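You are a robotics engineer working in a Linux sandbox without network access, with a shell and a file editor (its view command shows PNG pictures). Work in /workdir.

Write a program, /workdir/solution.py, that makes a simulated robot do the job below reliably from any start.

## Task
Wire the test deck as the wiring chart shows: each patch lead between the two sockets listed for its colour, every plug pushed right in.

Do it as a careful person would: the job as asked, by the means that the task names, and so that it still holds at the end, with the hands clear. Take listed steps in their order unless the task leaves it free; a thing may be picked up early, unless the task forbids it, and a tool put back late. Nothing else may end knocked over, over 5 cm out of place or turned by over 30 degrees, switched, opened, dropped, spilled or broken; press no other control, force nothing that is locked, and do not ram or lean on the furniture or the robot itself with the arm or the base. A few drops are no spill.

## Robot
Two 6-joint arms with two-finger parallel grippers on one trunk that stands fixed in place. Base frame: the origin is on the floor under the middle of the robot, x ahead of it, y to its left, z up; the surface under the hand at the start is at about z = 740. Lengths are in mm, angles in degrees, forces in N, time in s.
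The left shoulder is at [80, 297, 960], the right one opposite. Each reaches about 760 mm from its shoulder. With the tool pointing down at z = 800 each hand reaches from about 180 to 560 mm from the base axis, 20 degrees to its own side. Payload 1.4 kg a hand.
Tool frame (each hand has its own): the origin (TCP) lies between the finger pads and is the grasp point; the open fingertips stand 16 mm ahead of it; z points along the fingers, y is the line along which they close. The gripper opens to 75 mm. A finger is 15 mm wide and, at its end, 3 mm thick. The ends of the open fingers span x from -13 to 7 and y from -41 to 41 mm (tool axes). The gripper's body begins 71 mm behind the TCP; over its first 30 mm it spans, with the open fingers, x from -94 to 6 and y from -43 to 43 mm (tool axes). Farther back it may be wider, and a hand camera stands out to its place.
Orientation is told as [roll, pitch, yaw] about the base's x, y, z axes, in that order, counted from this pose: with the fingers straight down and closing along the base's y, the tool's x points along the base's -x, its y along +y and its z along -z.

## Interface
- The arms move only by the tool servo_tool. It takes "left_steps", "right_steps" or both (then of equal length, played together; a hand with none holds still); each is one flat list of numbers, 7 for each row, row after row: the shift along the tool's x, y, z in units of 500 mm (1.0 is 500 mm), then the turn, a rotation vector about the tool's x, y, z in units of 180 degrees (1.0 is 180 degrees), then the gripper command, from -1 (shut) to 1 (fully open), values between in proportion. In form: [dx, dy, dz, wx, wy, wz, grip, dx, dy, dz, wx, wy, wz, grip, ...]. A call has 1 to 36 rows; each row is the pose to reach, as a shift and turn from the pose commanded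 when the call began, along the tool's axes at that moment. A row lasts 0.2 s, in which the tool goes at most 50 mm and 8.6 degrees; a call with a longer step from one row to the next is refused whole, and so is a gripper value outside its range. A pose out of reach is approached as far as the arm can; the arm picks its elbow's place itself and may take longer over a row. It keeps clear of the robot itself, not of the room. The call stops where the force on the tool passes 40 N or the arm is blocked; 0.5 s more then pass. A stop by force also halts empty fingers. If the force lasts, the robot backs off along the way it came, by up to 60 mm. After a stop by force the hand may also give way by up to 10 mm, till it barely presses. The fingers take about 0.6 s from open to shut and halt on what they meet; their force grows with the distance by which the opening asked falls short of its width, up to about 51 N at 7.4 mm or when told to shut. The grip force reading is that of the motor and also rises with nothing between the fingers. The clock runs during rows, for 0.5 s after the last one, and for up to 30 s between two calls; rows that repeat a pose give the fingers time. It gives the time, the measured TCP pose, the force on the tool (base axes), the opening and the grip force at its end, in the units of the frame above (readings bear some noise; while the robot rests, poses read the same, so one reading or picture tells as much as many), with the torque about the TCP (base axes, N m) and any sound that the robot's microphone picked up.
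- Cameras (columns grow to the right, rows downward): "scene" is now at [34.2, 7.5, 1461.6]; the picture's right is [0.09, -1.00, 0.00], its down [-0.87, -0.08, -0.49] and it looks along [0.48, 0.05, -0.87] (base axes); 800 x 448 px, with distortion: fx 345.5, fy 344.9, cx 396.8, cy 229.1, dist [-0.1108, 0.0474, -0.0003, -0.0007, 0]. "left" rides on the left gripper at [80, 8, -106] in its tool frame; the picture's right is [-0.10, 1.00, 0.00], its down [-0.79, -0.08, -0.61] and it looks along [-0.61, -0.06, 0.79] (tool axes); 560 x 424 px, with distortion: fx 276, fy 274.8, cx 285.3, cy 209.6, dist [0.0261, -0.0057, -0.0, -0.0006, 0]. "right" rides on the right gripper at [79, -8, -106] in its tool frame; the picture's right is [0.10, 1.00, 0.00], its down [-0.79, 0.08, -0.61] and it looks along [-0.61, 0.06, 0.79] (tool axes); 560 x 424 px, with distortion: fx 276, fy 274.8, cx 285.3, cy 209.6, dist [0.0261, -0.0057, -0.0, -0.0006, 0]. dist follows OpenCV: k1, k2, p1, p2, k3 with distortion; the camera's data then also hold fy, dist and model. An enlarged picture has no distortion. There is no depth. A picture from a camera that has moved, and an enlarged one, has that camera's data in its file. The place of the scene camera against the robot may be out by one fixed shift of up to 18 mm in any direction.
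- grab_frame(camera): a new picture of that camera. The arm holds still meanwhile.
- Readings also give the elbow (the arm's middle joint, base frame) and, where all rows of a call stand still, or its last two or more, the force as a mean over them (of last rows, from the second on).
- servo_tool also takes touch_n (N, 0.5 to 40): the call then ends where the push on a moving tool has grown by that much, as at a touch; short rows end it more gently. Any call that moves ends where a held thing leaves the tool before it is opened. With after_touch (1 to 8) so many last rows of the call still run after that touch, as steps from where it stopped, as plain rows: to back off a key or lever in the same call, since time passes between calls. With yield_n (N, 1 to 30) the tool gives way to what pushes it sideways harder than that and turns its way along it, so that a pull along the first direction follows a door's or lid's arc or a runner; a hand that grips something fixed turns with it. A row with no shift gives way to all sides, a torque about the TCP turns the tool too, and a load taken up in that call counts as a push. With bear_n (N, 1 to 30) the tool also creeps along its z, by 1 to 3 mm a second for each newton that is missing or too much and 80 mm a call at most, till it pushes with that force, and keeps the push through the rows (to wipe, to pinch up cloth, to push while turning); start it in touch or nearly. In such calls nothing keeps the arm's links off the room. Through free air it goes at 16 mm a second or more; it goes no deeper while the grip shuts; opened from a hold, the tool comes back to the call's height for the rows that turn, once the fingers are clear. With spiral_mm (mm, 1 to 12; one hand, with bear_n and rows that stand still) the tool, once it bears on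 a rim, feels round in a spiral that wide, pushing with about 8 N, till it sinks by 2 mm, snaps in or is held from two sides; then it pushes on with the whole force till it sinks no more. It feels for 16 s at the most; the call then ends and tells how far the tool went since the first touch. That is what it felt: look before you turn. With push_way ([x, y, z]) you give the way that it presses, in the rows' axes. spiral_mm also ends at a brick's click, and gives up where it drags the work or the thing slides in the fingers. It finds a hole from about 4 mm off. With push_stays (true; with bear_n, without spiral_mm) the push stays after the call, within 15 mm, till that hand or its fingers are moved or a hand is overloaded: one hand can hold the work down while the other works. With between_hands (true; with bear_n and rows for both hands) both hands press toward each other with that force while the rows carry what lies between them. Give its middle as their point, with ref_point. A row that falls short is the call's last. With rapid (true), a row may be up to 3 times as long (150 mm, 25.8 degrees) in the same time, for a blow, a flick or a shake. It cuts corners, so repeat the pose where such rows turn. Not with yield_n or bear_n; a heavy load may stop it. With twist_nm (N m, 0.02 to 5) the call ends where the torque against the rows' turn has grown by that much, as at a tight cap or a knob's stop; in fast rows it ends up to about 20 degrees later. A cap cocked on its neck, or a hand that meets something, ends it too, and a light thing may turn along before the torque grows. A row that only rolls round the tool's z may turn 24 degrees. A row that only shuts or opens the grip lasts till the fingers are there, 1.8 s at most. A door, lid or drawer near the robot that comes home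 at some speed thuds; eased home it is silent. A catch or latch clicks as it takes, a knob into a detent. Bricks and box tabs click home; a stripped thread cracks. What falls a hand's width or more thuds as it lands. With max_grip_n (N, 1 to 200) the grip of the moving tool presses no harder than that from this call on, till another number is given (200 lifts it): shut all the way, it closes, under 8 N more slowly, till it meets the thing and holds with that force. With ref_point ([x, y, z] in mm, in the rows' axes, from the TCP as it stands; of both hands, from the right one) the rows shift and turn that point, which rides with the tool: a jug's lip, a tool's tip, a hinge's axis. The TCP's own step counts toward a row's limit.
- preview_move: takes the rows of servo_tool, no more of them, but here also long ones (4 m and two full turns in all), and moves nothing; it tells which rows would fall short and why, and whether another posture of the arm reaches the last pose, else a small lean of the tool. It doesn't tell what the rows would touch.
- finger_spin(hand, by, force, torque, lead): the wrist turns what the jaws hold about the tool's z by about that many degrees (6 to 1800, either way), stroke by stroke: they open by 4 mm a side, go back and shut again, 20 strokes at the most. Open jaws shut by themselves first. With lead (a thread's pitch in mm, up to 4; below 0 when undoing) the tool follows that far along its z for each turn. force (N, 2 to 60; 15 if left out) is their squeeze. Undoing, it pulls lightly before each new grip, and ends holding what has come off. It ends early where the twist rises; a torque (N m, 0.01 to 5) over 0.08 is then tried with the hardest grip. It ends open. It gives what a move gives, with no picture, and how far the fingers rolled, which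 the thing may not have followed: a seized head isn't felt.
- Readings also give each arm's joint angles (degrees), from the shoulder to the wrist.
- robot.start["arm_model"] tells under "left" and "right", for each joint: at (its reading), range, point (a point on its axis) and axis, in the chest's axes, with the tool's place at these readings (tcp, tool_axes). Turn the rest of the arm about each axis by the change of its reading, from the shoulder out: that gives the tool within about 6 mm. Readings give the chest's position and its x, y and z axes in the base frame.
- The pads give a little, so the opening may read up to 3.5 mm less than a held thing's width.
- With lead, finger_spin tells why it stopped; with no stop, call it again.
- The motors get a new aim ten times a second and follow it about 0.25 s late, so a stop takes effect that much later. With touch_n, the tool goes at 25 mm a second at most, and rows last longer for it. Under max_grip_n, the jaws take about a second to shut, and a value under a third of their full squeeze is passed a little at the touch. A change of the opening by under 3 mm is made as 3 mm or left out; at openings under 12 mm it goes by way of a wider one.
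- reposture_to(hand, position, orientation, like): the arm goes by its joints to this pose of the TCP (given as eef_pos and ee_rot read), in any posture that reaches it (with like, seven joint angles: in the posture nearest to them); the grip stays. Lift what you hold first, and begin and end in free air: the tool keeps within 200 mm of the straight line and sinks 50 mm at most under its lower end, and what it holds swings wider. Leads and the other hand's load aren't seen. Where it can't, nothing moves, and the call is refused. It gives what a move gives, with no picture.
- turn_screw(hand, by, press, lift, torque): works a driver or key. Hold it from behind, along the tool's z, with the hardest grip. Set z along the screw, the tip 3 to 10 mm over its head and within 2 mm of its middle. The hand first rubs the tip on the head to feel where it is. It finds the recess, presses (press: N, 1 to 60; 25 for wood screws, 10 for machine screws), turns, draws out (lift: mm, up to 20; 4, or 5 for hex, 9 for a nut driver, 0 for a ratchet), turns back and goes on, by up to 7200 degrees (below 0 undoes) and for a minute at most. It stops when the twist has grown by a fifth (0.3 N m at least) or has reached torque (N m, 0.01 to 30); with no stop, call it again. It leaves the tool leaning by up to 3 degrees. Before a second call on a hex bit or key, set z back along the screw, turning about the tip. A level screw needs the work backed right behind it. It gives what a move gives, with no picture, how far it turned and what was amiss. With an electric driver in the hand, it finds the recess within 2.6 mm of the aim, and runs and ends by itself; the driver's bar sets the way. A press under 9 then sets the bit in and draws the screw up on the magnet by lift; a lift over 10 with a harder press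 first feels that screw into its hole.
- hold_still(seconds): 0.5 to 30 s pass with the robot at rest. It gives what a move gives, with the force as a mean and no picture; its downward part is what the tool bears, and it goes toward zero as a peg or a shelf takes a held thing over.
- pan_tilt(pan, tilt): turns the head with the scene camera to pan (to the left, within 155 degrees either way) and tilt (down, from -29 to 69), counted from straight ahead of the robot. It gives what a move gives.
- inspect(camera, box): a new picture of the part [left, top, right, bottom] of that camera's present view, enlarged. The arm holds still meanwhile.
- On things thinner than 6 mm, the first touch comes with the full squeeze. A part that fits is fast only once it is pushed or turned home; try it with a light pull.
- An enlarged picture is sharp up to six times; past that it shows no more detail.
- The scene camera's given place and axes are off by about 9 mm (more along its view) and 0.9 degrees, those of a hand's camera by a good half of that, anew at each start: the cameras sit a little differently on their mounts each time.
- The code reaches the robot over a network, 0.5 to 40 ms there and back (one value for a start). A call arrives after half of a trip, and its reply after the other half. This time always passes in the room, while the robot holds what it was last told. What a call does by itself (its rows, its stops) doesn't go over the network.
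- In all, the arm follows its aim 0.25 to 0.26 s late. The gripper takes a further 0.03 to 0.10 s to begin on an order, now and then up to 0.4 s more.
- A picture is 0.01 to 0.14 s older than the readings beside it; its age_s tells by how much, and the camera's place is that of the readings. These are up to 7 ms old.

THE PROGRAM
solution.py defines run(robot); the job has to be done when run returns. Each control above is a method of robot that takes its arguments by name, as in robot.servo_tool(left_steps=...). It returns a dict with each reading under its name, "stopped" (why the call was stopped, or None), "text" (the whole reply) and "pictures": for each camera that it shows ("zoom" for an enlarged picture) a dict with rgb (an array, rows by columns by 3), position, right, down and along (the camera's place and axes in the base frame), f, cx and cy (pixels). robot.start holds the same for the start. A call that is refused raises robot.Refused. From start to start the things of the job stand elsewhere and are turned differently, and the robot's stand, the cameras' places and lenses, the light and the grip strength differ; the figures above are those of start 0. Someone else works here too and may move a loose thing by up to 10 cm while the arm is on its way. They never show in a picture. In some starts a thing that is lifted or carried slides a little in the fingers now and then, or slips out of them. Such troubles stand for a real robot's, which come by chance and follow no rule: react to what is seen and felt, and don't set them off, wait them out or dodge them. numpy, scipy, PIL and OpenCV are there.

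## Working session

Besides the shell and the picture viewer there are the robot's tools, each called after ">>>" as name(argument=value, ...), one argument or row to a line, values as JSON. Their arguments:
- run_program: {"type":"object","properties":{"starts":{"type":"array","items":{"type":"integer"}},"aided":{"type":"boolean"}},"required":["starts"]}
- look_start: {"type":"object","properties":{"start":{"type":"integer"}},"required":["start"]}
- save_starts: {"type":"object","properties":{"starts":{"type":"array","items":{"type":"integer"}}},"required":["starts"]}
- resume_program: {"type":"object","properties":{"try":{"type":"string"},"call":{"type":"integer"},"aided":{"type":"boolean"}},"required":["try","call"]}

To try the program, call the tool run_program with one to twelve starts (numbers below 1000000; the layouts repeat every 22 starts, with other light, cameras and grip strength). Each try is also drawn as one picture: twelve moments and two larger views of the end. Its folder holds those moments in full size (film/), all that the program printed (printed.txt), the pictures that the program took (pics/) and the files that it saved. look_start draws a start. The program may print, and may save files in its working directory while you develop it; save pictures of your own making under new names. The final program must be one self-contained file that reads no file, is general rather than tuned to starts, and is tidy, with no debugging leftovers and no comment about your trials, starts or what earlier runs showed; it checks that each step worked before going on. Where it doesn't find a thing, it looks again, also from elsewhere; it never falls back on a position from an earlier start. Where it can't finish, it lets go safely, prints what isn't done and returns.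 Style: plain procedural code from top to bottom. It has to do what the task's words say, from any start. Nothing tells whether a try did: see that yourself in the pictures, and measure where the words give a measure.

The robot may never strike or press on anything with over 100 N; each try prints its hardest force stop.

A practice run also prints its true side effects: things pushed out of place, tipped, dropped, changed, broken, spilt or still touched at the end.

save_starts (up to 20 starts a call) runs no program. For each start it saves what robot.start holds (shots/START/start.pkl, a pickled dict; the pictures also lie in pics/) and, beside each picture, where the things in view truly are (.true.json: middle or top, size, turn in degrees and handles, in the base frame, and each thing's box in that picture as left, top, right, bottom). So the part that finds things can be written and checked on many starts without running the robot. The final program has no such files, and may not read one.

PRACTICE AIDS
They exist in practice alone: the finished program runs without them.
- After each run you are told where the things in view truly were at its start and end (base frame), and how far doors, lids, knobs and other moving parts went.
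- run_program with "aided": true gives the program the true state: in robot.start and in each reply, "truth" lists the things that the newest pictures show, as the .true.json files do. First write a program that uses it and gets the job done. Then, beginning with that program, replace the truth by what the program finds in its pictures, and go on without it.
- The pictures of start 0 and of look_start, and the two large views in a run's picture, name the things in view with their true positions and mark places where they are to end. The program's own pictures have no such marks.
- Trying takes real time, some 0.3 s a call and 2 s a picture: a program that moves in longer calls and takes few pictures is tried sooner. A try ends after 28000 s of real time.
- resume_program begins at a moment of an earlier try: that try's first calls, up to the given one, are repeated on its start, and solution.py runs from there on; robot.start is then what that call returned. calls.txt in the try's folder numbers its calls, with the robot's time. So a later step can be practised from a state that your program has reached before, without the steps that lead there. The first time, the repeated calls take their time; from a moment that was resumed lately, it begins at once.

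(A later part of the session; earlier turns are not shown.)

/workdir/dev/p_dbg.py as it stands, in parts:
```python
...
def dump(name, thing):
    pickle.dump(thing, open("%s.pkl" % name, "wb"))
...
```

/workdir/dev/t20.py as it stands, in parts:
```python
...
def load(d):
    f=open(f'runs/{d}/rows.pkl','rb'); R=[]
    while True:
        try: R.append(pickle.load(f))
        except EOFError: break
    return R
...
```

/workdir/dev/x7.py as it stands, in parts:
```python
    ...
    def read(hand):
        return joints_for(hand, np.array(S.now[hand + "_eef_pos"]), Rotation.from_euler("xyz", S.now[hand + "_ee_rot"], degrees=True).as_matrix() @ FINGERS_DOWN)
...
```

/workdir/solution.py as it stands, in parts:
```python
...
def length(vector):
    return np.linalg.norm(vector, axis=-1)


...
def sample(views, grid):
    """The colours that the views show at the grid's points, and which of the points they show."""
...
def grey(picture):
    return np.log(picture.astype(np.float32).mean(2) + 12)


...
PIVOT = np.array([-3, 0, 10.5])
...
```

```bash
cd /workdir; cat dev/p_work.py
```

```text
# ---------------------------------------------------------------- picking up and laying out

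STRIP = DECK_FRONT - 50
PICK_OPENING = 24
GRIP_POINT = np.array([1.5, 0, 10])
LEANS = range(-24, 37, 6)


def ready_pose(hand):
    return np.array([330, 390 * SIDE[hand], 980]), facing(0)


def clearance(position, axes):
    """How far the hand keeps from the deck, with its fittings and the cords that rise from its plugs, and from the chart."""
    points = position + HAND @ axes.T
    x, y, z = in_deck(points).T
    box = np.max([DECK_FRONT - x, x - DECK_REAR, abs(y) - DECK_HALF, z], 0)
    fittings = np.max([-58 - x, x - 115, abs(y) - 170, z - 38], 0)
    x, y, z = ((on_deck(SOCKETS[list(S.seated)] + 46 * UP) - position) @ axes).T
    plugs = np.max([abs(x + 44) - 50, abs(y) - 45, z + 71], 0)
    return min((np.min([box, fittings, -behind_chart(points)], 0) - BULGE).min(), plugs.min(initial=99))


def grasp_pose(plan):
    axes = facing(plan.plug.way + plan.askew + (0 if plan.backward else 180), plan.lean, plan.roll)
    return plan.plug.at - axes @ (GRIP_POINT + [max(plan.lean - 12, 0) / 8, 0, abs(plan.lean) / 12 + abs(plan.roll) / 10]), axes


def is_direct(plan):
    """Whether the grasp lets the hand go on to plug in: it serves the socket and is upright, with the pin toward its camera."""
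    return plan.hand in plan.takers and plan.lean <= 12 and not plan.backward


def grasp_cost(plan):
    position, axes = grasp_pose(plan)
    spare = min(room(plan.hand, position, axes), room(plan.hand, position - 70 * axes[:, 2], axes))
    clear = clearance(position, axes)
    if min(spare, clear) < 2:
        return np.inf
    failed = sum(2 + (plan.hand == old.hand and plan.lean == old.lean) for old in S.failed if length(plan.plug.at - old.plug.at) < 15)
    return (1.5 * max(9 - spare, 0) + 3 * max(10 - clear, 0) + 40 * (not is_direct(plan)) + 10 * plan.backward + 60 * plan.plug.crowd
            + 0.02 * plan.lean ** 2 + 0.4 * abs(plan.roll) + 0.6 * abs(plan.askew) + 0.2 * max(-SIDE[plan.hand] * plan.plug.at[1] - 20, 0) + 12 * failed)


def plan_pick(plugs, takers, limit, finder=find_plugs):
    """The best way to take one of the plugs, or None. Fingers that come askew turn the plug as they close."""
    plans = [SimpleNamespace(plug=plug, hand=hand, lean=lean, roll=roll, askew=askew, backward=backward, takers=takers, finder=finder)
             for plug, hand, lean, roll, askew, backward in product(plugs, SIDE, LEANS, (-15, 0, 15), (-25, 0, 25), (False, True))]
    best = min(plans, key=grasp_cost, default=None)
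    return best if best and grasp_cost(best) < limit else None


def above(hand, point, heading=None):
    """A pose at the point, or as near to it as the hand gets, with the fingers as upright as they can be."""
    point = np.array(point, float)
    for _ in range(40):
        out = outward(hand, point)
        for lean in range(0, 51, 10):
            axes = turn("z", out) @ turn("y", -lean) @ facing(0 if heading is None else np.clip((heading - out + 180) % 360 - 180, -100, 100))
            if room(hand, point, axes) > 6:
                return point, axes
        point += 10 * np.sign(330 - length(point[:2] - [60, 300 * SIDE[hand]])) * turn("z", out)[:, 0]
    raise Setback(f"the {hand} hand can't get near {point.round()}")


def holds_plug(hand, least=9):
    return least < S.now[hand + "_opening"] < 12.5


def check_hold(hand, least=9):
    if not holds_plug(hand, least):
        raise Setback("its plug isn't between the fingers")


def pick(plan, colour):
    """Takes the planned plug or piece of cord, looking at it twice on the way down."""
    hand, (position, axes) = plan.hand, grasp_pose(plan)
    S.opening[hand] = 40
    path = [above(hand, [*(position - 70 * axes[:, 2])[:2], 940], bearing(-axes[:, 0])), (position - 70 * axes[:, 2], axes)]
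    move({hand: path, OTHER[hand]: [ready_pose(OTHER[hand])]})
    for within, step, height in ((90, 1.0, 32), (55, 0.5, 14)):
        old = plan.plug
        seen = plan.finder(map_table([look(hand)], hand, colour, old.at[:2, None] + [-within, within], step), 0.25)
        seen = [new for new in seen if length(new.at - old.at) < within / 3 and abs(np.cos(np.radians(new.way - old.way))) > 0.8]
        if not seen:
            raise Setback("it wasn't where it had been seen")
        plan.plug = seen[0]
        plan.backward ^= np.cos(np.radians(plan.plug.way - old.way)) < 0
        if height > 20:
            costs = {lean: min(grasp_cost(SimpleNamespace(**{**vars(plan), "lean": lean})), 500) for lean in LEANS}
            plan.lean = min(LEANS, key=lambda lean: costs[lean] + 0.3 * abs(lean - plan.lean))
        position, axes = grasp_pose(plan)
        S.opening[hand] = PICK_OPENING + abs(plan.askew) / 4 if height < 20 else 40
        move({hand: [(position - height * axes[:, 2], axes)]}, 20)
    settle(hand, position - 14 * axes[:, 2], axes, 4)
    shake(hand, [(position - height * axes[:, 2], axes) for height in (12, 9, 6, 4, 2, 0, -1, -1)], [2] * 7 + [0])
    log("   down", axes.T @ (pose(hand)[0] - position))  #DBG
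    set_grip(hand, 0, max_grip_n=200)
    log("   grip", S.now[hand + "_opening"], S.now[hand + "_gripper_force"])  #DBG
    check_hold(hand, 9 if is_direct(plan) else 0.5)
    move({hand: [(position + 40 * UP, axes)]}, 20)


def rise(hand, z):
    position, axes = pose(hand)
    if position[2] < z - 20:
        move({hand: [(position + 20 * UP, axes), above(hand, [*position[:2], z], bearing(-axes[:, 0]))]}, 25)


def lay_out(hand, across, side, overhang):
    """Lifts the held plug till the other one hangs free, sets that one down and drags it along the deck's front.

    It comes to lie this far across, with its pin toward that side; overhang is how far ahead of the hand it hangs.
    """
    rise(hand, 900)
    start = pose(hand)[0]
    x, y, _ = in_deck(start)
    path = [above(hand, [*start[:2], 1090], 0)]
    if abs(y) > DECK_HALF and x > DECK_FRONT:
        path.append(above(hand, on_deck([STRIP - overhang, np.sign(y) * max(abs(y), DECK_HALF + 100), 1090 - DECK_Z]), 0))
    setting = [above(hand, on_deck([STRIP - overhang, across + side * out, z - DECK_Z]), 0) for out, z in ((70, 1090), (60, 1040), (0, 990), (-195, 930))]
    move({hand: path + setting[:1] * 8}, 25)
    move({hand: setting[1:]}, 20)


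def put_down(hand, across, heading, z, drag=0):
    """Opens the hand at this height in front of the deck and lifts it clear. It comes down from drag mm farther to the left."""
    way = (drag, 880), (drag / 3, z), (0, z)
    move({hand: [above(hand, on_deck([STRIP, across + aside, height - DECK_Z]), heading) for aside, height in way]}, 20)
    set_grip(hand, PICK_OPENING)
    rise(hand, 950)


# ---------------------------------------------------------------- turning the plug upright

HOLDS = np.array([[0, 0, 5.5, slant, 0] for slant in (12, 20, 28, 36)])


def meeting_pose(holder, across):
    """A nearly level pose in front of the deck, at which the other hand gets all around the held plug."""
    side = SIDE[holder]
    out = np.clip(side * across, -60, 180)
    return np.array([340, out * side, 930]), facing((8 + out / 10) * side, out / 20 - 12, -62 * side)


def helper_axes(holder, axes, slant, roll, skew):
    """The other hand's axes: it comes from the side of a held plug of this slant, and skew turns it toward the pin's tip."""
    side = SIDE[holder]
    return axes @ turn("y", slant) @ turn("z", roll * side) @ np.array([[0, side, 0], [0, 0, side], [1, 0, 0]]) @ turn("y", -skew)


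def show_plug(holder):
    """Takes the other hand's camera to the held plug's side and gives what it sees."""
    position, axes = pose(holder)
    own = helper_axes(holder, axes, -30, 20, -20)
    move({OTHER[holder]: [(position + axes @ PIVOT - own @ [10, 0, 80], own)]})
    return see_from_side(holder)


def turn_by_pin(holder, plug, shift, hold):
    """The other hand takes the pin and turns the plug in the holder's loosened grip, till it is held as wanted.

    If the plug slips from the holder meanwhile, the other hand keeps it.
    """
    helper, (position, axes), (front, way) = OTHER[holder], pose(holder), plug_axes(plug)
    slant = min(plug[3], 98)
    own = helper_axes(holder, axes, slant, 0, 42)
    other = position + axes @ (front + 4 * way - shift) - own @ [-10, 0, 10]
    move({helper: [(other - 50 * own[:, 2], own)]})
    try:
        move({helper: [(other, own)]}, 15)
        settle(helper, other, own, 2.5)
        set_grip(helper, 0, max_grip_n=200)
        log("   pin", S.now[helper + "_opening"], own.T @ (pose(helper)[0] - other))  #DBG
        held_snap(holder, "pin")  #DBG
        if S.now[helper + "_opening"] < 1.2:
            return
        off = turn("y", plug[3]) @ (plug - hold)[:3]
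        if abs(off[0]) > 5 or abs(off[2]) > 4:
            set_grip(holder, 20)
            move({holder: [(position + axes @ off, axes)]}, 10)
            settle(holder, position + axes @ off, axes, 2)
            set_grip(holder, 0, max_grip_n=200)
            log("   regrip", off, S.now[holder + "_opening"])  #DBG
            off = np.zeros(3)
        set_grip(holder, 0, max_grip_n=6)
        (position, axes), (other, own) = pose(holder), pose(helper)
        centre = position + axes @ (PIVOT + [0, 0, off[2]] - shift)
        turns = [spin(angle * axes[:, 1]) for angle in np.linspace(0, hold[3] - 2 - slant, 10)[1:]]
        move({helper: [(centre + by @ (other - centre), by @ own) for by in turns]}, 15)
        log("   turned", S.now[helper + "_opening"], S.now[holder + "_opening"], S.now[holder + "_gripper_force"], S.now[helper + "_contact_force"], spin_between(pose(helper)[1], turns[-1] @ own))  #DBG
        held_snap(holder, "turned")  #DBG
    finally:
        set_grip(holder, 0, max_grip_n=200)
        free = holder if 1.2 < S.now[helper + "_opening"] < 12.5 and not holds_plug(holder) else helper
        set_grip(free, PICK_OPENING)
        position, axes = pose(free)
        move({free: [(position - 50 * axes[:, 2], axes)]}, 25)


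def turn_upright(holder, across, hold):
    """Brings the held plug near to the wanted hold, with its pin roughly along the fingers; gives how it is then held."""
    rise(holder, 890)
    move({holder: [meeting_pose(holder, across)]}, 25)
    check_hold(holder)
    S.opening[OTHER[holder]] = PICK_OPENING
    try:
        for attempt in range(4):
            plug, shift = show_plug(holder)
            if (abs(plug - hold) < [5, 1, 5.5, 14, 1]).all() and plug[3] > 1.2 * hold[3] - 14:
                return plug
            if attempt == 3:
                raise Setback("its plug couldn't be turned upright")
            turn_by_pin(holder, plug, shift, hold)
            check_hold(holder)
    finally:
        move({hand: [ready_pose(hand)] for hand in SIDE if S.opening[hand] > 0})


# ---------------------------------------------------------------- plugging in

def pin_tip(plug):
    front, way = plug_axes(plug)
    return front + PIN_LENGTH * way


def socket_pose(plug, heading, top, gap):
    """The tool's pose that has the held plug upright with its pin's tip this far over the socket's top."""
    axes = facing(heading, plug[3])
    axes = spin(np.degrees(np.cross(axes @ plug_axes(plug)[1], -UP))) @ axes
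    return top + gap * UP - axes @ pin_tip(plug), axes


def socket_heading(hand, plug, socket, wish, tried=()):
    """The merit of the hand's best heading at a socket, and that heading: comfortable, near to the wish and unlike those tried."""
    def merit(heading):
        spare = min(room(hand, *socket_pose(plug, heading, on_deck(SOCKETS[socket]), gap)) for gap in (-PIN_LENGTH, 40))
        return min(spare, 11) - 0.05 * abs(heading - wish) - sum(0.12 * max(50 - abs(heading - old), 0) for old in tried)

    return max((merit(heading), heading) for heading in range(-100, 101, 10))


def socket_hold(hand, socket, wish):
    """How the hand should hold a plug for this socket: the more slanted, the farther it reaches."""
    return max(HOLDS, key=lambda hold: socket_heading(hand, hold, socket, wish)[0] - 0.1 * hold[3])


def socket_seen(hand, socket):
    """Where the socket's top lies by the hand's camera, in the terms of the arm's own readings; by these alone if it is covered."""
    guess = look(hand)
    seen = register(guess, S.deck_print, MARKS, (12, 5, 3), (8, 3), 2) or guess
    top = guess["at"] + guess["axes"] @ seen["axes"].T @ (on_deck(SOCKETS[socket]) - seen["at"])
    log("   socket", seen.get("matched", 0), top - on_deck(SOCKETS[socket]), spin_between(guess["axes"], seen["axes"]))  #DBG
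    dump("deck_%04d_%s" % (S.robot.n, S.colour), {**seen, "rgb": cv2.imencode(".jpg", seen["rgb"], [1, 97])[1], "socket": socket, "deck": (S.deck_origin, S.deck_axes)})  #DBG
    return top


def tip_offset(hand, plug, top):
    position, axes = pose(hand)
    return position + axes @ pin_tip(plug) - top


def find_hole(hand, plug, heading, top, sunk):
    """Lowers the pin onto the socket and, unless it sinks this deep, rubs it about in a spiral till it drops in.

    The pin reaches a little farther than it looks. The soft arm gives way outward as far as upward, so the aim goes
    inward as it presses down.
    """
    top, inward = top - 0.8 * turn("z", heading)[:, 0], -turn("z", outward(hand, top))[:, 0]
    settle(hand, *socket_pose(plug, heading, top, 4), 1.5)
    log("   aim", tip_offset(hand, plug, top) @ turn("z", heading), heading, outward(hand, top))  #DBG
    gaps = [*np.linspace(4, -7, 13), -7]
    shake(hand, [socket_pose(plug, heading, top + (0.5 + 0.7 * max(0.7 - gap, 0)) * inward, gap) for gap in gaps], [2.3] * 13 + [0])
    rim = tip_offset(hand, plug, top)[2]
    log("   in", tip_offset(hand, plug, top) @ turn("z", heading), S.now[hand + "_contact_force"])  #DBG
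    for inner, outer in ((0.5, 3.5), (2.5, 5.5)):
        if tip_offset(hand, plug, top)[2] < max(sunk, rim - 2):
            return
        spiral = [radius * turn("z", 37 * n)[:, 0] for n, radius in enumerate(np.linspace(inner, outer, 33))] + [0, 0]
        shake(hand, [socket_pose(plug, heading, top + 5.5 * inward + shift, rim - 6) for shift in spiral], [2.5] * 34 + [0])
        log("   feel", tip_offset(hand, plug, top) @ turn("z", heading), S.now[hand + "_contact_force"])  #DBG


def press(hand, plug, force, rock=False):
    """Pushes along the held plug's pin, or pulls for a force below 0; rocking and twisting frees a pin that binds. Tells of a snap."""
    way = plug_axes(plug)[1]
    rocking = [4 * turn("z", 2 * angle)[:, 0] + 10 * np.sin(np.radians(angle)) * way for angle in np.linspace(0, 360, 17)]
    turns = rocking + [np.zeros(3)] * 2 if rock else [np.zeros(3)] * (11 if force > 0 else 7)
    play({hand: [(np.zeros(3), angle) for angle in turns]}, bear_n=abs(force), push_way=(np.sign(force) * way).tolist(),
         ref_point=(pin_tip(plug) - 6 * way).tolist())
    log("   push" if force > 0 else "   pull", abs(force), tip_offset(hand, plug, S.top), S.now[hand + "_contact_force"], S.now.get("heard"))  #DBG
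    return "snap" in S.now.get("heard", "")
< truncated lines 295-298 >
...es the pin in, unless it has missed the hole, and tells whether it snapped home.

    Light rocking frees a pin that binds. A cord that is caught under the plug gives way only to firm rocking.
    """
    S.top = top  #DBG
    snapped = press(hand, plug, 14)
    for force, rock in [(23, False), (10, True), (23, False), (14, True), (27, False), (20, True)] + [(30, True)] * 2 * firm:
        offset = tip_offset(hand, plug, top)
        if snapped or offset[2] > -7 or length(offset[:2]) > 8:
            break
        if rock: true_z(hand, "stage")  #DBG
        snapped = press(hand, plug, force, rock)
    if not snapped: true_z(hand, "stuck")  #DBG
    if snapped:
        press(hand, plug, 22)
    return press(hand, plug, 2) or snapped


def pull_out(hand, plug, top):
    """Draws the held plug's pin out of its socket with the least force that does it."""
    S.top = top  #DBG
    for force, rock in ((8, False), (14, False), (20, False), (26, False), (30, False), (28, True), (28, True)):
        if tip_offset(hand, plug, top)[2] < -7:
            press(hand, plug, -force, rock)
    if tip_offset(hand, plug, top)[2] < -7:
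        press(hand, plug, -2)
        raise Setback("its plug is stuck")


def sweep(hand, plug, heading, top):
    """Circles the socket with the pin to push aside any cord that lies across it."""
    circle = [top + min(angle / 20, 18) * turn("z", angle)[:, 0] for angle in range(0, 751, 30)]
    move({hand: [socket_pose(plug, heading, point, 1.5) for point in circle] + [socket_pose(plug, heading, top, 5)]}, 10)


def leaving(hand, position, axes):
    """The open hand's way from a seated plug, clear of its cord."""
    near = [(position + 25 * UP, axes), (position + 70 * UP + 30 * axes[:, 0], axes)]
    return [goal for goal in near if room(hand, *goal) > 0] + [above(hand, position + 170 * UP + 50 * axes[:, 0], bearing(-axes[:, 0]))]


def insert(hand, plug, socket, heading, height, attempt):
    """Puts the held plug into the socket, coming in at this height; tells whether it went home."""
    top = on_deck(SOCKETS[socket])
    height = max(gap for gap in range(22, height + 1, 10) if gap == 22 or room(hand, *socket_pose(plug, heading, top, gap)) > 2)
    move({hand: [socket_pose(plug, heading, top, height)]}, 25)
    for sunk in (-1.5, -3.3):
        move({hand: [socket_pose(plug, heading, top, 22)]}, 20)
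        check_hold(hand)
        top, plug = socket_seen(hand, socket), see_from_behind(hand, plug)
        move({hand: [socket_pose(plug, heading, top, 7)]}, 15)
        if attempt:
            sweep(hand, plug, heading, top)
        find_hole(hand, plug, heading, top, sunk)
        S.unsure.add(socket)
        home, entered = push_home(hand, plug, top, attempt == 3), tip_offset(hand, plug, top)[2] < -7
        if not home:
            pull_out(hand, plug, top)
        S.unsure.remove(socket)
        if home:
            return True
        if entered:
            break
    move({hand: [socket_pose(plug, heading, top, max(height, 32))]}, 15)
    return False


def plug_in(hand, socket, across, wish, height):
    """Turns the held plug upright, plugs it in and lets go. Each new attempt comes with the hand, and so the cord, turned otherwise."""
    hold, tried = socket_hold(hand, socket, wish), []
    for attempt in range(4):
        plug = turn_upright(hand, across, hold)
        tried.append(socket_heading(hand, plug, socket, wish, tried)[1])
        if insert(hand, plug, socket, tried[-1], height, attempt):
            S.seated.add(socket)
            set_grip(hand, PICK_OPENING)
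            log("   open", S.now[hand + "_contact_force"])  #DBG
            true_z(hand, "seat")  #DBG
            move({hand: leaving(hand, *pose(hand))}, 30)
            return
    raise Setback(f"its plug didn't go home in socket {socket + 1}")


def unplug(hand, socket):
    """Takes a plug out of its socket again."""
    wish = outward(hand, on_deck(SOCKETS[socket])) / 2
    hold = socket_hold(hand, socket, wish)
    heading = socket_heading(hand, hold, socket, wish)[1]
    S.opening[hand] = PICK_OPENING + 6
    move({hand: leaving(hand, *socket_pose(hold, heading, on_deck(SOCKETS[socket]), -PIN_LENGTH - 10))[::-1][:2]}, 30)
    top = socket_seen(hand, socket)
    position, axes = socket_pose(hold, heading, top, -PIN_LENGTH)
    move({hand: [(position + 12 * UP + 25 * axes[:, 0], axes), (position + 2 * UP, axes)]}, 15)
    settle(hand, position, axes, 2)
    set_grip(hand, 0, max_grip_n=200)
    log("   regrip", tip_offset(hand, hold, top), S.now[hand + "_opening"])  #DBG
    if not holds_plug(hand):
        S.unsure.discard(socket)
        set_grip(hand, PICK_OPENING)
        raise Setback(f"no plug could be gripped in socket {socket + 1}")
    S.seated.discard(socket)
    S.unsure.add(socket)
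    pull_out(hand, hold, top)
    S.unsure.remove(socket)


# ---------------------------------------------------------------- the job

TABLE_RANGE = (170, 760), (-560, 660)
TIME_LIMIT = 5400
TIME_LIMIT = 3400  #DBG


def front_views():
    """The scene camera's views of the table's front part, and that part's bounds."""
    move({hand: [ready_pose(hand)] for hand in SIDE})
    front = on_deck([[x, y, TABLE_Z - DECK_Z] for x in (-250, 20) for y in (-400, 400)])
    return scene_views(front, 3, 1), np.percentile(front[:, :2], (0, 100), 0).T


def table_maps(colour):
    """Maps of the table, each from a further search: the front by the scene camera, all of it, and its sides by the hands' cameras."""
    views, bounds = front_views()
    overview("f_%04d_%s" % (S.robot.n, colour))  #DBG
    yield map_table(views, "scene", colour, bounds)
    move({hand: [rest_pose(hand)] for hand in SIDE})
    yield map_table(table_views(), "scene", colour, TABLE_RANGE)
    for hand, side in SIDE.items():
        views = []
        for x, y in ((230, 60), (250, 380), (450, 380)):
            move({hand: [above(hand, [x, y * side, 950], 0)]})
            views.append(look(hand))
        move({hand: [ready_pose(hand)]})
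        yield map_table(views, hand, colour, TABLE_RANGE)


def hands_for(socket):
    """The hands that reach a socket well, the nearer one first."""
    top = on_deck(SOCKETS[socket])
    near, far = ("left", "right") if top[1] > 0 else ("right", "left")
    return [near] + [far] * bool(abs(top[1]) < 70 and socket_heading(far, HOLDS[1], socket, outward(far, top) / 2)[0] > 10)


def resting_place(socket, taker):
    """How far across the deck the loose plug of a lead should lie while its other plug is in this socket."""
    row, across, _ = SOCKETS[socket]
    return np.clip(across + SIDE[taker] * (100 if row > 0 else 175), -285, 285)


def take_loose_lead(colour, takers):
    """Picks up a lead that isn't plugged in anywhere, by a plug or else by its cord; gives the plan that it followed."""
    tables = []
    for table in table_maps(colour):
        tables.append(table)
        plugs = find_plugs(table)[:2]
        plan = plan_pick(plugs, takers, 110 if len(plugs) + len(tables) > 2 else 40)
        if plan:
            break
    else:
        plan = (plan_pick([plug for table in tables[1:] for plug in find_plugs(table, 0.46)[:2]], takers, 80)
                or plan_pick([cord for table in tables[1:] for cord in find_cords(table)], [], 200, find_cords))
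    if plan is None:
        raise Setback("no part of it was found where a hand can take it")
    return take(plan, colour)


def take(plan, colour):
    """Picks as planned, and keeps the plan in mind if that fails."""
    log(colour, "t=%d" % S.now["time_s"], "#%d" % S.robot.n, plan.hand, plan.lean, str(plan.roll) + ('a%d' % plan.askew if plan.askew else ''), plan.backward, is_direct(plan), plan.finder.__name__, "cost", grasp_cost(plan), in_deck(plan.plug.at)[:2], plan.plug.way)  #DBG
    planned = copy(plan)
    try:
        pick(plan, colour)
    except Setback:
        S.failed.append(planned)
        raise
    return plan


def plug_first(hand, colour, socket):
    """Lays the held lead out so that its other plug can be taken later, a little otherwise each time, and plugs the held one in."""
    takers = hands_for(sum(S.wiring[colour]) - socket)
    taker = hand if hand in takers else takers[0]
    aside, nearer = ((0, 0), (0, 0), (20, -30), (45, 8), (-25, -45))[S.laid.count(colour) % 5]
    S.laid.append(colour)
    lay_out(hand, resting_place(socket, taker) + SIDE[taker] * aside, SIDE[taker], 40 + nearer + 15 * ramp(S.deck_origin[0], 375, 415))
    rear = SOCKETS[socket][0] > 0
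    plug_in(hand, socket, on_deck(SOCKETS[socket])[1], (70 if rear else 35) * SIDE[taker], 22 if rear and not S.seated else 62)


def replug(colour, socket):
    """Takes a plug out and puts it in again; a lead whose other end is loose is laid out anew."""
    log(colour, "t=%d" % S.now["time_s"], "#%d" % S.robot.n, "UNPLUG")  #DBG
    other = sum(S.wiring[colour]) - socket
    hand = min(hands_for(socket), key=lambda hand: (hand not in hands_for(other), -SIDE[hand] * SOCKETS[socket][1]))
    unplug(hand, socket)
    if other in S.seated:
        plug_in(hand, socket, on_deck(SOCKETS[other])[1], 60 * SIDE[hand], 112)
    else:
        plug_first(hand, colour, socket)


def lay_down(hand, taker, overhang, tries, z=768):
    """Lays the held lead along the deck's front for the taker, and stretches it so that no slack hangs over the table's edge."""
    side = SIDE[taker]
    across = side * ((180 if hand == taker else 50) + (0, 40, 20)[tries % 3]) - S.deck_origin[1]
    lay_out(hand, across, side, overhang)
    put_down(hand, across - 335 * side, (-90 if overhang < 0 else 90) * side, z, 85 * side)


def begin_lead(colour, tries):
    """Plugs one end of a loose lead in, front row first, or else lays the lead out for a hand that can do so."""
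    sockets = S.wiring[colour]
    takers = [hand for hand in hands_for(sockets[0]) if hand in hands_for(sockets[1])] or list(SIDE)
    plan = take_loose_lead(colour, takers)
    hand = plan.hand
    if is_direct(plan):
        plug_first(hand, colour, min(sockets, key=lambda n: (SOCKETS[n][0], -SIDE[hand] * SOCKETS[n][1])))
    else:
        lay_down(hand, hand if hand in takers else OTHER[hand], 0 if plan.finder is find_cords else -30 if plan.backward else 30, tries)


def end_lead(colour, tries):
    """Plugs the loose end of a lead in, or shifts it for a better grasp.

    Where it can't be taken, or shifting doesn't help, the other end comes out again to lay the lead out anew.
    """
    first, second = sorted(S.wiring[colour], key=lambda n: n not in S.seated)
    anchor, takers = on_deck(SOCKETS[first]), hands_for(second)
    for least, table in zip((0.46, 0.56, 0.6, 0.6), table_maps(colour)):
        plugs = [plug for plug in find_plugs(table, least)[:2] if length(plug.at - anchor) < 300]
        if plugs:
            break
    plan = plan_pick(plugs, takers, 90)
    if plan and not is_direct(plan):
        S.shifted.append(colour)
    if plan is None or not is_direct(plan) and S.shifted.count(colour) % 3 == 0:
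        replug(colour, first)
    elif is_direct(take(plan, colour)):
        # The slack bulges to the side where the plug lay. A hand that is turned that way keeps it off the socket.
        side = np.sign(anchor + plan.plug.at - 2 * on_deck(SOCKETS[second]))[1]
        plug_in(plan.hand, second, anchor[1], 60 * side, 112)
    else:
        taker = plan.hand if plan.hand in takers else takers[0]
        rise(plan.hand, 860)
        way = (90 + 25 * (tries % 3)) * SIDE[taker]
        put_down(plan.hand, resting_place(first, taker), way if plan.backward else way + 180, 768)


def let_go(colour, tries):
    """After a setback: lays down what a hand may still hold, unless it sticks in a socket, and takes both hands up and aside."""
    anchors = S.seated & set(S.wiring[colour])
    for hand in sorted(SIDE, key=S.opening.get, reverse=True):
        with suppress(Setback):
            loaded = S.now[hand + "_opening"] > 0.5 or pose(hand)[0][2] > 810
            if S.opening[hand] == 0 and loaded and not S.unsure & set(S.wiring[colour]):
                if anchors:
                    rise(hand, 900)
                    put_down(hand, resting_place(min(anchors), hand), -90 * SIDE[hand], 792)
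                else:
                    lay_down(hand, hand, 20, tries, 792)
        with suppress(Setback):
            set_grip(hand, PICK_OPENING)
            rise(hand, 970)
        with suppress(Setback):
            move({hand: [ready_pose(hand)]})


def wire(colour):
    for tries in range(8):
        seated, unsure = len(S.seated & set(S.wiring[colour])), S.unsure & set(S.wiring[colour])
        if seated == 2 or S.now["time_s"] > TIME_LIMIT:
            return
        S.colour = colour  #DBG
        save_state("st_%s_%d" % (colour, S.robot.n))  #DBG
        try:
            if unsure:
                replug(colour, min(unsure))
            elif seated:
                end_lead(colour, tries)
            else:
                begin_lead(colour, tries)
        except Setback as setback:
            log("SETBACK", colour, "#%d" % S.robot.n, setback)  #DBG
            print(f"Setback with the {colour} lead: {setback}.")
            let_go(colour, tries)


def lead_order():
    """The leads within the rear row first and those within the front row last.

    The others go side by side from the outside inward, since a lead's slack comes to lie outward of its rear socket.
    """
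    def rank(colour):
        sockets = SOCKETS[list(S.wiring[colour])]
        across = sockets[sockets[:, 0].argmax(), 1]
        return -sockets[:, 0].sum(), across < 0, -abs(across)

    return sorted(S.wiring, key=rank)


def next_lead(colours):
    """The first of these leads, or one soon after it if another one lies where its loose plug would be laid."""
    views = front_views()[0]
    for colour in colours[:3]:
        first, second = sorted(S.wiring[colour], reverse=True)
        place = on_deck([STRIP, resting_place(first, hands_for(second)[0]), 0])[:2, None] + [[-35, 45], [-50, 50]]
        log("   place", colour, {other[:3]: int(map_table(views, "scene", other, place).share.sum()) for other in colours if other != colour})  #DBG
        if all(map_table(views, "scene", other, place).share.sum() < 200 for other in colours if other != colour):
            return colour
    return colours[0]


def empty_sockets():
    """The sockets that look as they did before any plug was in."""
    move({hand: [ready_pose(hand)] for hand in SIDE})
    picture = grey(sample([deck_view()], on_deck(PRINT_GRID))[0])
    likeness = []
    for row, col in np.round((PRINT_GRID[0, 0, :2] - SOCKETS[:, :2]) / PRINT_STEP).astype(int):
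        likeness.append(cv2.matchTemplate(picture[row - 24:row + 24, col - 24:col + 24], S.deck_print[row - 20:row + 20, col - 20:col + 20], cv2.TM_CCOEFF_NORMED).max())
    log("   likeness", " ".join("%d%s" % (100 * x, "*" * (n in S.seated)) for n, x in enumerate(likeness)))  #DBG
    return set(np.flatnonzero(np.array(likeness) > 0.9))
```

```bash
cd /workdir; cat dev/p_held.py; cat dev/t52.py; cat dev/mk.sh; cat dev/final.sh
```

```text
# ---------------------------------------------------------------- the plug in the hand

# A held plug is told by five measures: how far it lies from the PIVOT across itself, along the tool's y and along
# itself, and by its slant (toward the camera) and skew to the fingers.
PIVOT = np.array([-3, 0, 10.5])
FINGER_EDGES = [([6.5, -14], [6.5, 12]), ([4.5, 16], [-3, 16]), ([-6.5, 14], [-22, -2])]


def fit_edges(view, outline, start, searches):
    """The measures for which an outline best follows the view's edges, and how well it does.

    outline(measures, nudge) gives points for many measures at once; each search gives every measure's step and span.
    """
    smooth = cv2.GaussianBlur(np.sqrt(view["rgb"].astype(np.float32) + 4), (0, 0), 1.5)
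    down, right = np.gradient(smooth, axis=(0, 1))
    across = np.array([abs(np.cos(angle) * right + np.sin(angle) * down).max(2) for angle in np.arange(8) * np.pi / 8], np.float32)
    edges = np.array([cv2.GaussianBlur(edge, (0, 0), 1.5) for edge in np.sqrt(np.clip(across - 0.7 * np.roll(across, 4, 0), 0, 0.4))])

    def strengths(trials):
        pixels = project(view, outline(trials, 0))
        right, down = np.moveaxis(project(view, outline(trials, 0.05)) - pixels, -1, 0)
        directions = np.round(np.arctan2(right, -down) * 8 / np.pi).astype(int) % 8
        return map_coordinates(edges, [directions, pixels[..., 1], pixels[..., 0]], order=1).mean(1)

    for steps, spans in searches:
        trials = start + np.array(list(product(*[np.arange(-span, span + 1e-6, step) for step, span in zip(steps, spans)])))
        strength = np.concatenate([strengths(trials[first:first + 1000]) for first in range(0, len(trials), 1000)])
        start = trials[strength.argmax()]
    S.dots = getattr(S, "dots", [])[-1:] + [project(view, outline(start[None], 0))[0]]  #DBG
    return start, strength.max()


def plug_axes(plugs):
    """The middles of held plugs' front faces and the ways of their pins, in the tool's frame."""
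    across, aside, along, slant, skew = np.transpose(plugs)
    sin, cos, skew = np.sin(np.radians(slant)), np.cos(np.radians(slant)), np.radians(skew)
    fronts = np.stack([across * cos + (BODY_END + along) * sin, aside, (BODY_END + along) * cos - across * sin], -1)
    return PIVOT + fronts, np.stack([sin * np.cos(skew), np.sin(skew), cos * np.cos(skew)], -1)


def fit_plug(view, plug, searches):
    def outline(plugs, nudge):
        fronts, ways = plug_axes(plugs)
        sight = (fronts - view["at"]) / length(fronts - view["at"])[:, None]
        aside = np.cross(ways, sight)
        aside /= length(aside)[:, None]
        points = ([[along + nudge, side * BODY_RADIUS, 0, 0] for along in np.linspace(-9, -1, 6) for side in (-1, 1)]
                  + [[along + nudge, side * PIN_RADIUS, 0, 0] for along in np.linspace(3, 13, 8) for side in (-1, 1)]
                  + [[0, BODY_RADIUS * np.sin(a), BODY_RADIUS * np.cos(a), 0] for a in np.linspace(-1.1, 1.1, 12) + nudge]
                  + [[PIN_LENGTH - 1.8, 1.8 * np.sin(a), 0, 1.8 * np.cos(a)] for a in np.linspace(-1, 1, 7) + nudge])
        return fronts[:, None] + np.array(points) @ np.stack([ways, aside, np.cross(ways, aside), np.cross(sight, aside)], 1)

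    return fit_edges(view, outline, plug, searches)


def fit_side(view):
    """From a side view: the held plug, how well it fits, and by how much the camera truly lies off its reckoned place."""
    def outline(moves, nudge):
        x, z = np.vstack([np.linspace(a, b, 9) + nudge * np.subtract(b, a) / 10 for a, b in FINGER_EDGES]).T
        points = np.column_stack([x, np.full_like(x, 7.5 * np.sign(view["at"][1])), z]) - PIVOT
        turned = Rotation.from_euler("y", moves[:, 2:], degrees=True).as_matrix() @ points.T
        return PIVOT + turned.transpose(0, 2, 1) + moves[:, None, :2] @ [[1, 0, 0], [0, 0, 1]]

    (x, z, angle), fit = fit_edges(view, outline, np.zeros(3), [((0.6, 0.6, 2.5), (13.2, 13.2, 5)), ((0.2, 0.2, 0.5), (0.8, 0.8, 2.5))])
    back = turn("y", -angle)
    view = {**view, "at": PIVOT + back @ (view["at"] - PIVOT - [x, 0, z]), "axes": back @ view["axes"]}
    plug, quality = fit_plug(view, np.array([1.4, 0, 8, 55, 0]), [((0.7, 1, 0.7, 4, 1), (8.4, 0, 14.7, 72, 0)), ((0.2, 1, 0.2, 1, 1), (1, 0, 1, 5, 0))])
    S.fit = x, z, angle, fit  #DBG
    return plug, min(fit, quality), -np.array([x, 0, z])


def see_from_side(holder):
    """Looks at the held plug with the other hand's camera; gives what fit_side gives."""
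    helper, (position, axes) = OTHER[holder], pose(holder)
    other, own = pose(helper)
    x, y, z = (own.T @ (position + axes @ (PIVOT + [11, 0, 7]) - other) - S.mount[helper]["at"]) @ S.mount[helper]["axes"]
    view = look(helper, [int(n) for n in np.tile([285, 210], 2) + 276 / z * np.array([x - 53, y - 40, x + 53, y + 40])])
    view = {**view, "at": axes.T @ (view["at"] - position), "axes": axes.T @ view["axes"]}
    plug, quality, shift = fit_side(view)
    fit_log("side", view, 2, plug[[0, 2, 3]], quality, np.array(S.fit[:3]), S.fit[3])  #DBG
    if quality < 0.3:
        raise Setback("the plug in the hand couldn't be made out")
    return plug, shift


def fingers_view(hand):
    """A close picture of what the hand holds, with its camera's pose in the tool's frame."""
    return placed(tool_view(hand, [200, 92, 380, 227]), np.zeros(3), np.eye(3), S.errors[hand][12:])


def see_from_behind(hand, plug):
    """The held plug, refined by the hand's own camera. This sees no depth, so a small change is taken as square to its sight."""
    view = fingers_view(hand)
    seen, quality = fit_plug(view, plug, [((1, 0.3, 0.4, 1, 2), (0, 1.8, 6, 0, 6)), ((1, 0.1, 0.1, 1, 1), (0, 0.4, 0.5, 0, 2))])
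    fit_log("own", view, 1, seen - plug, quality)  #DBG
    sight = np.radians(27 + plug[3])
    seen[[0, 2]] += np.clip(seen[2] - plug[2], -3, 3) * np.cos(sight) * np.array([np.sin(sight), -np.cos(sight)])
    return seen if quality > 0.3 else plug
# dataset: tool-frame views of plugs in sockets
exec(open('dev/t40.py').read().split("if __name__")[0])
import re,pickle
out=[]
for d in sorted(glob.glob('runs/03[789]*')):
    load_run(d); b=by_call(d); f=open(d+'/rows.pkl','rb'); R={}
    while True:
        try: n,rows,opt,r=pickle.load(f)
        except EOFError: break
        R[n]=(list(rows),r)
    k=-1; cnt=0
    for l in open(d+'/log.txt'):
        if l.startswith('   aim'): k=-1; cnt=0
        if l.startswith('   push'):
            if 'snap' in l and k<0: k=cnt
            cnt+=1
        m=re.match(r'   (seat|stuck|stage) #(\d+) (\S+) (\S+)',l)
        if not m: continue
        n=int(m[2]); hands,S.now=R[max(x for x in R if x<n)]; hand=hands[0]
        view=load_view(b[n],False); position,axes,_=chain(hand,joints_now(hand))
        view={**view,'at':axes.T@(view['at']-position),'axes':axes.T@view['axes']}
        view=placed(view,np.zeros(3),np.eye(3),S.errors[hand][12:]); view['rgb']=b[n]
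        col=glob.glob(d+'/%s_%04d_*.jpg'%(m[1],n))[0].split('_')[-1][:-4]
        out.append(dict(name='%s/%s:%d'%(d[6:8],d[-2:],n),tag=m[1],z=float(m[3]),k=k,view=view,up=pose(hand)[1][2].copy(),colour=col))
pickle.dump(out,open('dev/flush.pkl','wb')); print(len(out))
#!/bin/bash
cd /workdir; f=""; for n in base deck chart plugs arm setup held work "$@"; do if [ -f dev/p_$n.py ]; then f="$f dev/p_$n.py"; else f="$f dev/$n.py"; fi; done
cat $f > solution.py; python3 -c "import ast;ast.parse(open('solution.py').read())"; wc -l solution.py
#!/bin/bash
cd /workdir; for n in base deck chart plugs arm setup held work run; do cat dev/p_$n.py; done | grep -v '#DBG' > ${1:-solution.py}; python3 dev/names.py ${1:-solution.py}; wc -l ${1:-solution.py}
```

View /workdir/dev/v.png

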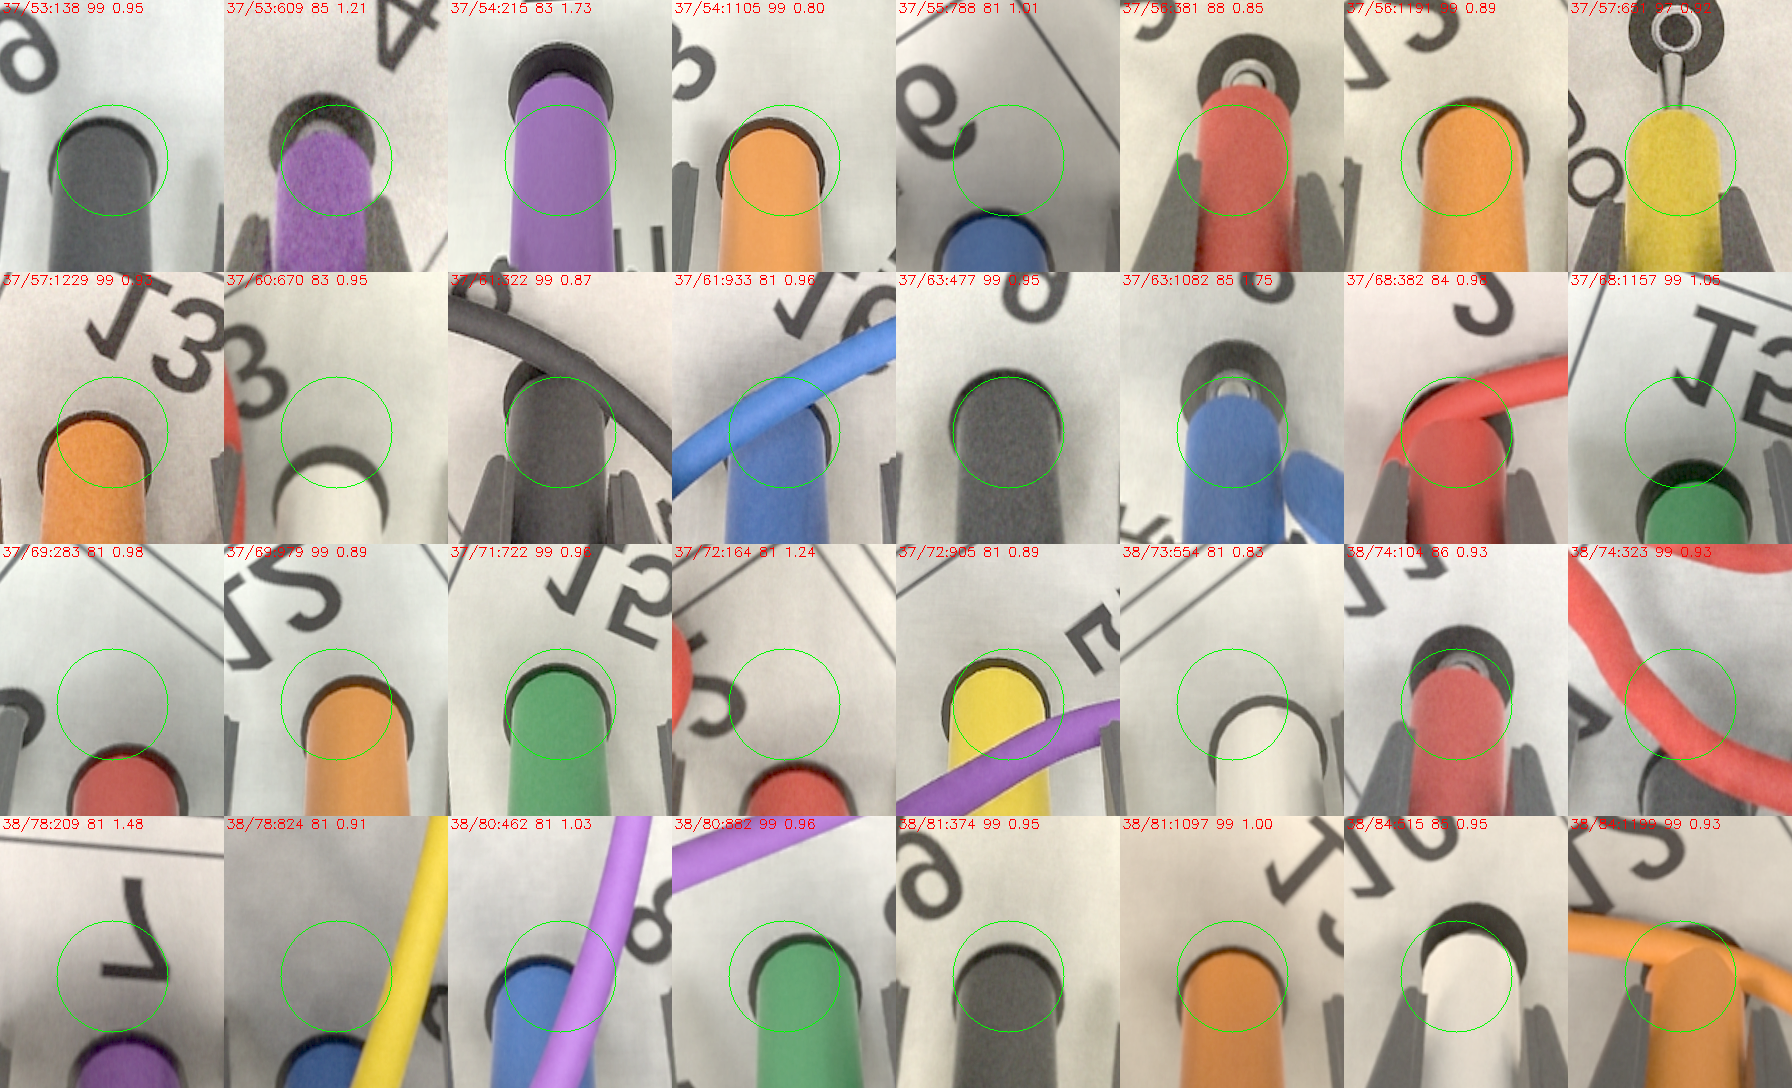

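```bash
cd /workdir; sed -n 290,300p dev/p_work.py; cat dev/p_base.py | head -150; ls runs/040_start107 runs/040_start107/pics | tail -20
```

```text
    turns = rocking + [np.zeros(3)] * 2 if rock else [np.zeros(3)] * (11 if force > 0 else 7)
    play({hand: [(np.zeros(3), angle) for angle in turns]}, bear_n=abs(force), push_way=(np.sign(force) * way).tolist(),
         ref_point=(pin_tip(plug) - 6 * way).tolist())
    log("   push" if force > 0 else "   pull", abs(force), tip_offset(hand, plug, S.top), S.now[hand + "_contact_force"], S.now.get("heard"))  #DBG
    return "snap" in S.now.get("heard", "")


def push_home(hand, plug, top, firm):
    """Pushes the pin in, unless it has missed the hole, and tells whether it snapped home.

    Light rocking frees a pin that binds. A cord that is caught under the plug gives way only to firm rocking.
"""Wires the test deck with the patch leads as the wiring chart shows.

The plugs lie flat and have to go in upright. So a plug is gripped across its body, the other hand takes its pin and
turns it in that grip till it points down, and it is pushed home. Before the first plug of a lead goes in, the second
one is laid in front of the deck, where a hand can take it.
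Lengths are in mm and angles in degrees. A pose is a position and a matrix whose columns are the tool's axes.
"""
from contextlib import suppress
from copy import copy
from functools import lru_cache
from itertools import product
from types import SimpleNamespace

import cv2
import numpy as np
from scipy.ndimage import map_coordinates
from scipy.optimize import least_squares, linear_sum_assignment
from scipy.spatial.transform import Rotation

SIDE = {"left": 1, "right": -1}
OTHER = {"left": "right", "right": "left"}
UP = np.array([0.0, 0.0, 1.0])
FINGERS_DOWN = np.diag([-1.0, 1.0, -1.0])
JOINT_LOW = np.array([-145, -85, 25, -85, 5, -115])
JOINT_HIGH = np.array([170, 115, 172, 85, 175, 115])

# The deck's frame has its origin on the top between the two rows of sockets, x to the rear and y to the left.
TABLE_Z, DECK_Z = 740.0, 772.0
TABLE_FRONT, TABLE_RIGHT, STATION_LEFT = -210.0, -440.0, 470.0
DECK_FRONT, DECK_REAR, DECK_HALF = -87.0, 124.0, 180.0
SOCKETS = np.array([[50.0 if n < 8 else -50.0, (3.5 - n % 8) * 44, 0] for n in range(16)])

# A plug's measures from the middle of its body.
BODY_RADIUS, BODY_END, PIN_RADIUS, PIN_END = 6.0, 13.0, 2.0, 29.0
PIN_LENGTH = PIN_END - BODY_END

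S = SimpleNamespace()


# ---------------------------------------------------------------- geometry

def turn(axis, degrees):
    c, s = np.cos(np.radians(degrees)), np.sin(np.radians(degrees))
    rows = {"x": [[1, 0, 0], [0, c, -s], [0, s, c]], "y": [[c, 0, s], [0, 1, 0], [-s, 0, c]], "z": [[c, -s, 0], [s, c, 0], [0, 0, 1]]}
    return np.array(rows[axis])


def spin(vector):
    return cv2.Rodrigues(np.radians(vector))[0]


def spin_between(start, end):
    """The rotation vector, in the start's axes, that leads from one set of axes to another."""
    return Rotation.from_matrix(start.T @ end).as_rotvec(degrees=True)


def facing(heading, lean=0.0, roll=0.0):
    """Tool axes with the fingers down, then tipped ahead by lean; the camera looks toward heading."""
    return turn("z", heading) @ turn("y", -lean) @ turn("x", roll) @ FINGERS_DOWN


def bearing(vector):
    return np.degrees(np.arctan2(vector[1], vector[0]))


def length(vector):
    return np.linalg.norm(vector, axis=-1)


def ramp(value, low, high):
    return np.clip((value - low) / (high - low), 0, 1)


def on_deck(points):
    return S.deck_origin + np.asarray(points) @ S.deck_axes.T


def in_deck(points):
    return (points - S.deck_origin) @ S.deck_axes


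# ---------------------------------------------------------------- pictures

def as_view(picture):
    axes = np.column_stack([picture["right"], picture["down"], picture["along"]])
    return {"rgb": picture["rgb"], "at": np.array(picture["position"], float), "axes": axes,
            "f": picture["f"], "centre": np.array([picture["cx"], picture["cy"]])}


def project(view, points):
    d = (points - view["at"]) @ view["axes"]
    return view["centre"] + view["f"] * d[..., :2] / np.maximum(d[..., 2:], 1.0)


def onto_level(view, pixels, z):
    xy = (pixels - view["centre"]) / view["f"]
    rays = np.concatenate([xy, np.ones_like(xy[..., :1])], -1) @ view["axes"].T
    return view["at"] + rays * (z - view["at"][2]) / rays[..., 2:]


def level_grid(x_range, y_range, z, step=1.0):
    """Points of a level plane, laid out as the robot sees them: x falls with the rows and y with the columns."""
    x, y = np.meshgrid(np.arange(x_range[1], x_range[0], -step), np.arange(y_range[1], y_range[0], -step), indexing="ij")
    return np.dstack([x, y, np.full_like(x, z)])


def sample(views, grid):
    """The colours that the views show at the grid's points, and which of the points they show."""
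    picture = np.zeros(grid.shape[:2] + (3,), np.float32)
    best = np.zeros(grid.shape[:2], np.float32)
    for view in views:
        u, v = np.moveaxis(project(view, grid).astype(np.float32), -1, 0)
        height, width = view["rgb"].shape[:2]
        inside = np.minimum(np.minimum(u, width - 1 - u), np.minimum(v, height - 1 - v))
        better = inside > best
        picture[better] = cv2.remap(view["rgb"], u, v, cv2.INTER_LINEAR)[better]
        best[better] = inside[better]
    return picture, best > 0


def grey(picture):
    return np.log(picture.astype(np.float32).mean(2) + 12)


def peaks(score, count, apart):
    score, found = score.astype(np.float32), []
    for _ in range(count):
        _, value, _, (col, row) = cv2.minMaxLoc(score)
        found.append((row, col, value))
        cv2.circle(score, (col, row), apart, -1e6, -1)
    return found


def summit(score):
    """The place of a score's peak, to a fraction of a pixel, and its height; 0 if it lies on the border."""
    row, col, value = peaks(score, 1, 1)[0]
    if not (0 < row < score.shape[0] - 1 and 0 < col < score.shape[1] - 1):
        return np.zeros(2), 0
    lines = score[row - 1:row + 2, col], score[row, col - 1:col + 2]
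    return np.array([row, col]) + [(a - c) / (2 * (a - 2 * b + c) - 1e-9) for a, b, c in lines], value
938_zoom.json
938_zoom.png
951_zoom.json
951_zoom.png
952_zoom.json
952_zoom.png
953_zoom.json
953_zoom.png
955_zoom.json
955_zoom.png
957_zoom.json
957_zoom.png
970_zoom.json
970_zoom.png
986_zoom.json
986_zoom.png
990_zoom.json
990_zoom.png
991_zoom.json
991_zoom.png
```

```bash
cd /workdir; cat > dev/t54.py <<'E'
exec(open('solution.py').read())
import pickle
D=pickle.load(open('dev/flush.pkl','rb'))
def rim_profile(view,up):
    foot=PIVOT-18.5*up
    aside=np.cross(up,view['at']-foot); aside/=length(aside); toward=np.cross(aside,up)
    view={**view,'rgb':cv2.GaussianBlur(view['rgb'].astype(np.float32),(0,0),0.8)}
    angles=np.radians(np.linspace(-60,60,13))[:,None]
    spokes=np.cos(angles)*toward+np.sin(angles)*aside
    centres=foot+np.array(list(product(np.arange(-18,14,0.15),np.arange(-7,7,0.15))))@[toward,aside]
    outside,rim=(grey(sample([view],centres[:,None]+r*spokes)[0]) for r in (7.3,6.3))
    score=np.sort(outside-rim,1)[:,:7].mean(1)
    centre=centres[score.argmax()]
    radii=np.arange(0,9,0.1)
    return sample([view],centre+radii[:,None,None]*spokes)[0],score.max(),centre,toward,aside
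if __name__=='__main__':
    from multiprocessing import Pool
    def f(e):
        v={**e['view'],'rgb':cv2.imread(e['view']['rgb'])[:,:,::-1].copy()}
        p,s,c,t,a=rim_profile(v,e['up'])
        u,w=np.mgrid[11:-5:-0.125,-10:10:0.125]
        return p,s,sample([v],c+u[...,None]*t+w[...,None]*a)[0]
    R=Pool(8).map(f,D)
    pickle.dump(R,open('dev/flush2.pkl','wb'))
    for col in sorted({e['colour'] for e in D}):
        P=np.array([r[0].mean(1).mean(1) for e,r in zip(D,R) if e['colour']==col and e['tag']=='seat' and r[1]>0.4])
        print(col,len(P),np.median(P,0)[30:85:3].round().astype(int))
    print(np.arange(0,9,0.1)[30:85:3].round(1))
E
nproc; time python3 dev/t54.py
```

```text
2
black 50 [22 22 22 23 23 23 22 22 19 13  8  8 16 44 71 77 78 79 80]
blue 45 [49 49 49 49 49 48 48 48 41 25 13 12 21 48 75 79 80 81 82]
green 41 [39 39 38 38 38 37 37 36 31 21 10  9 17 44 68 73 75 76 78]
orange 58 [59 60 59 59 59 59 58 57 50 32 16 14 20 47 72 77 78 79 80]
purple 58 [52 52 52 51 51 51 50 48 38 23 13 12 19 41 65 72 73 74 75]
red 50 [45 45 45 45 44 44 44 43 37 22 13 11 18 43 67 75 76 77 78]
white 50 [105 105 105 104 104 103 102 100  84  47  25  22  32  60  79  81  82  83
  84]
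yellow 43 [65 65 65 64 64 63 62 59 53 29 17 16 21 43 63 68 70 71 72]
[3.  3.3 3.6 3.9 4.2 4.5 4.8 5.1 5.4 5.7 6.  6.3 6.6 6.9 7.2 7.5 7.8 8.1
 8.4]
real	0m28.155s
user	0m44.690s
sys	0m10.456s
```

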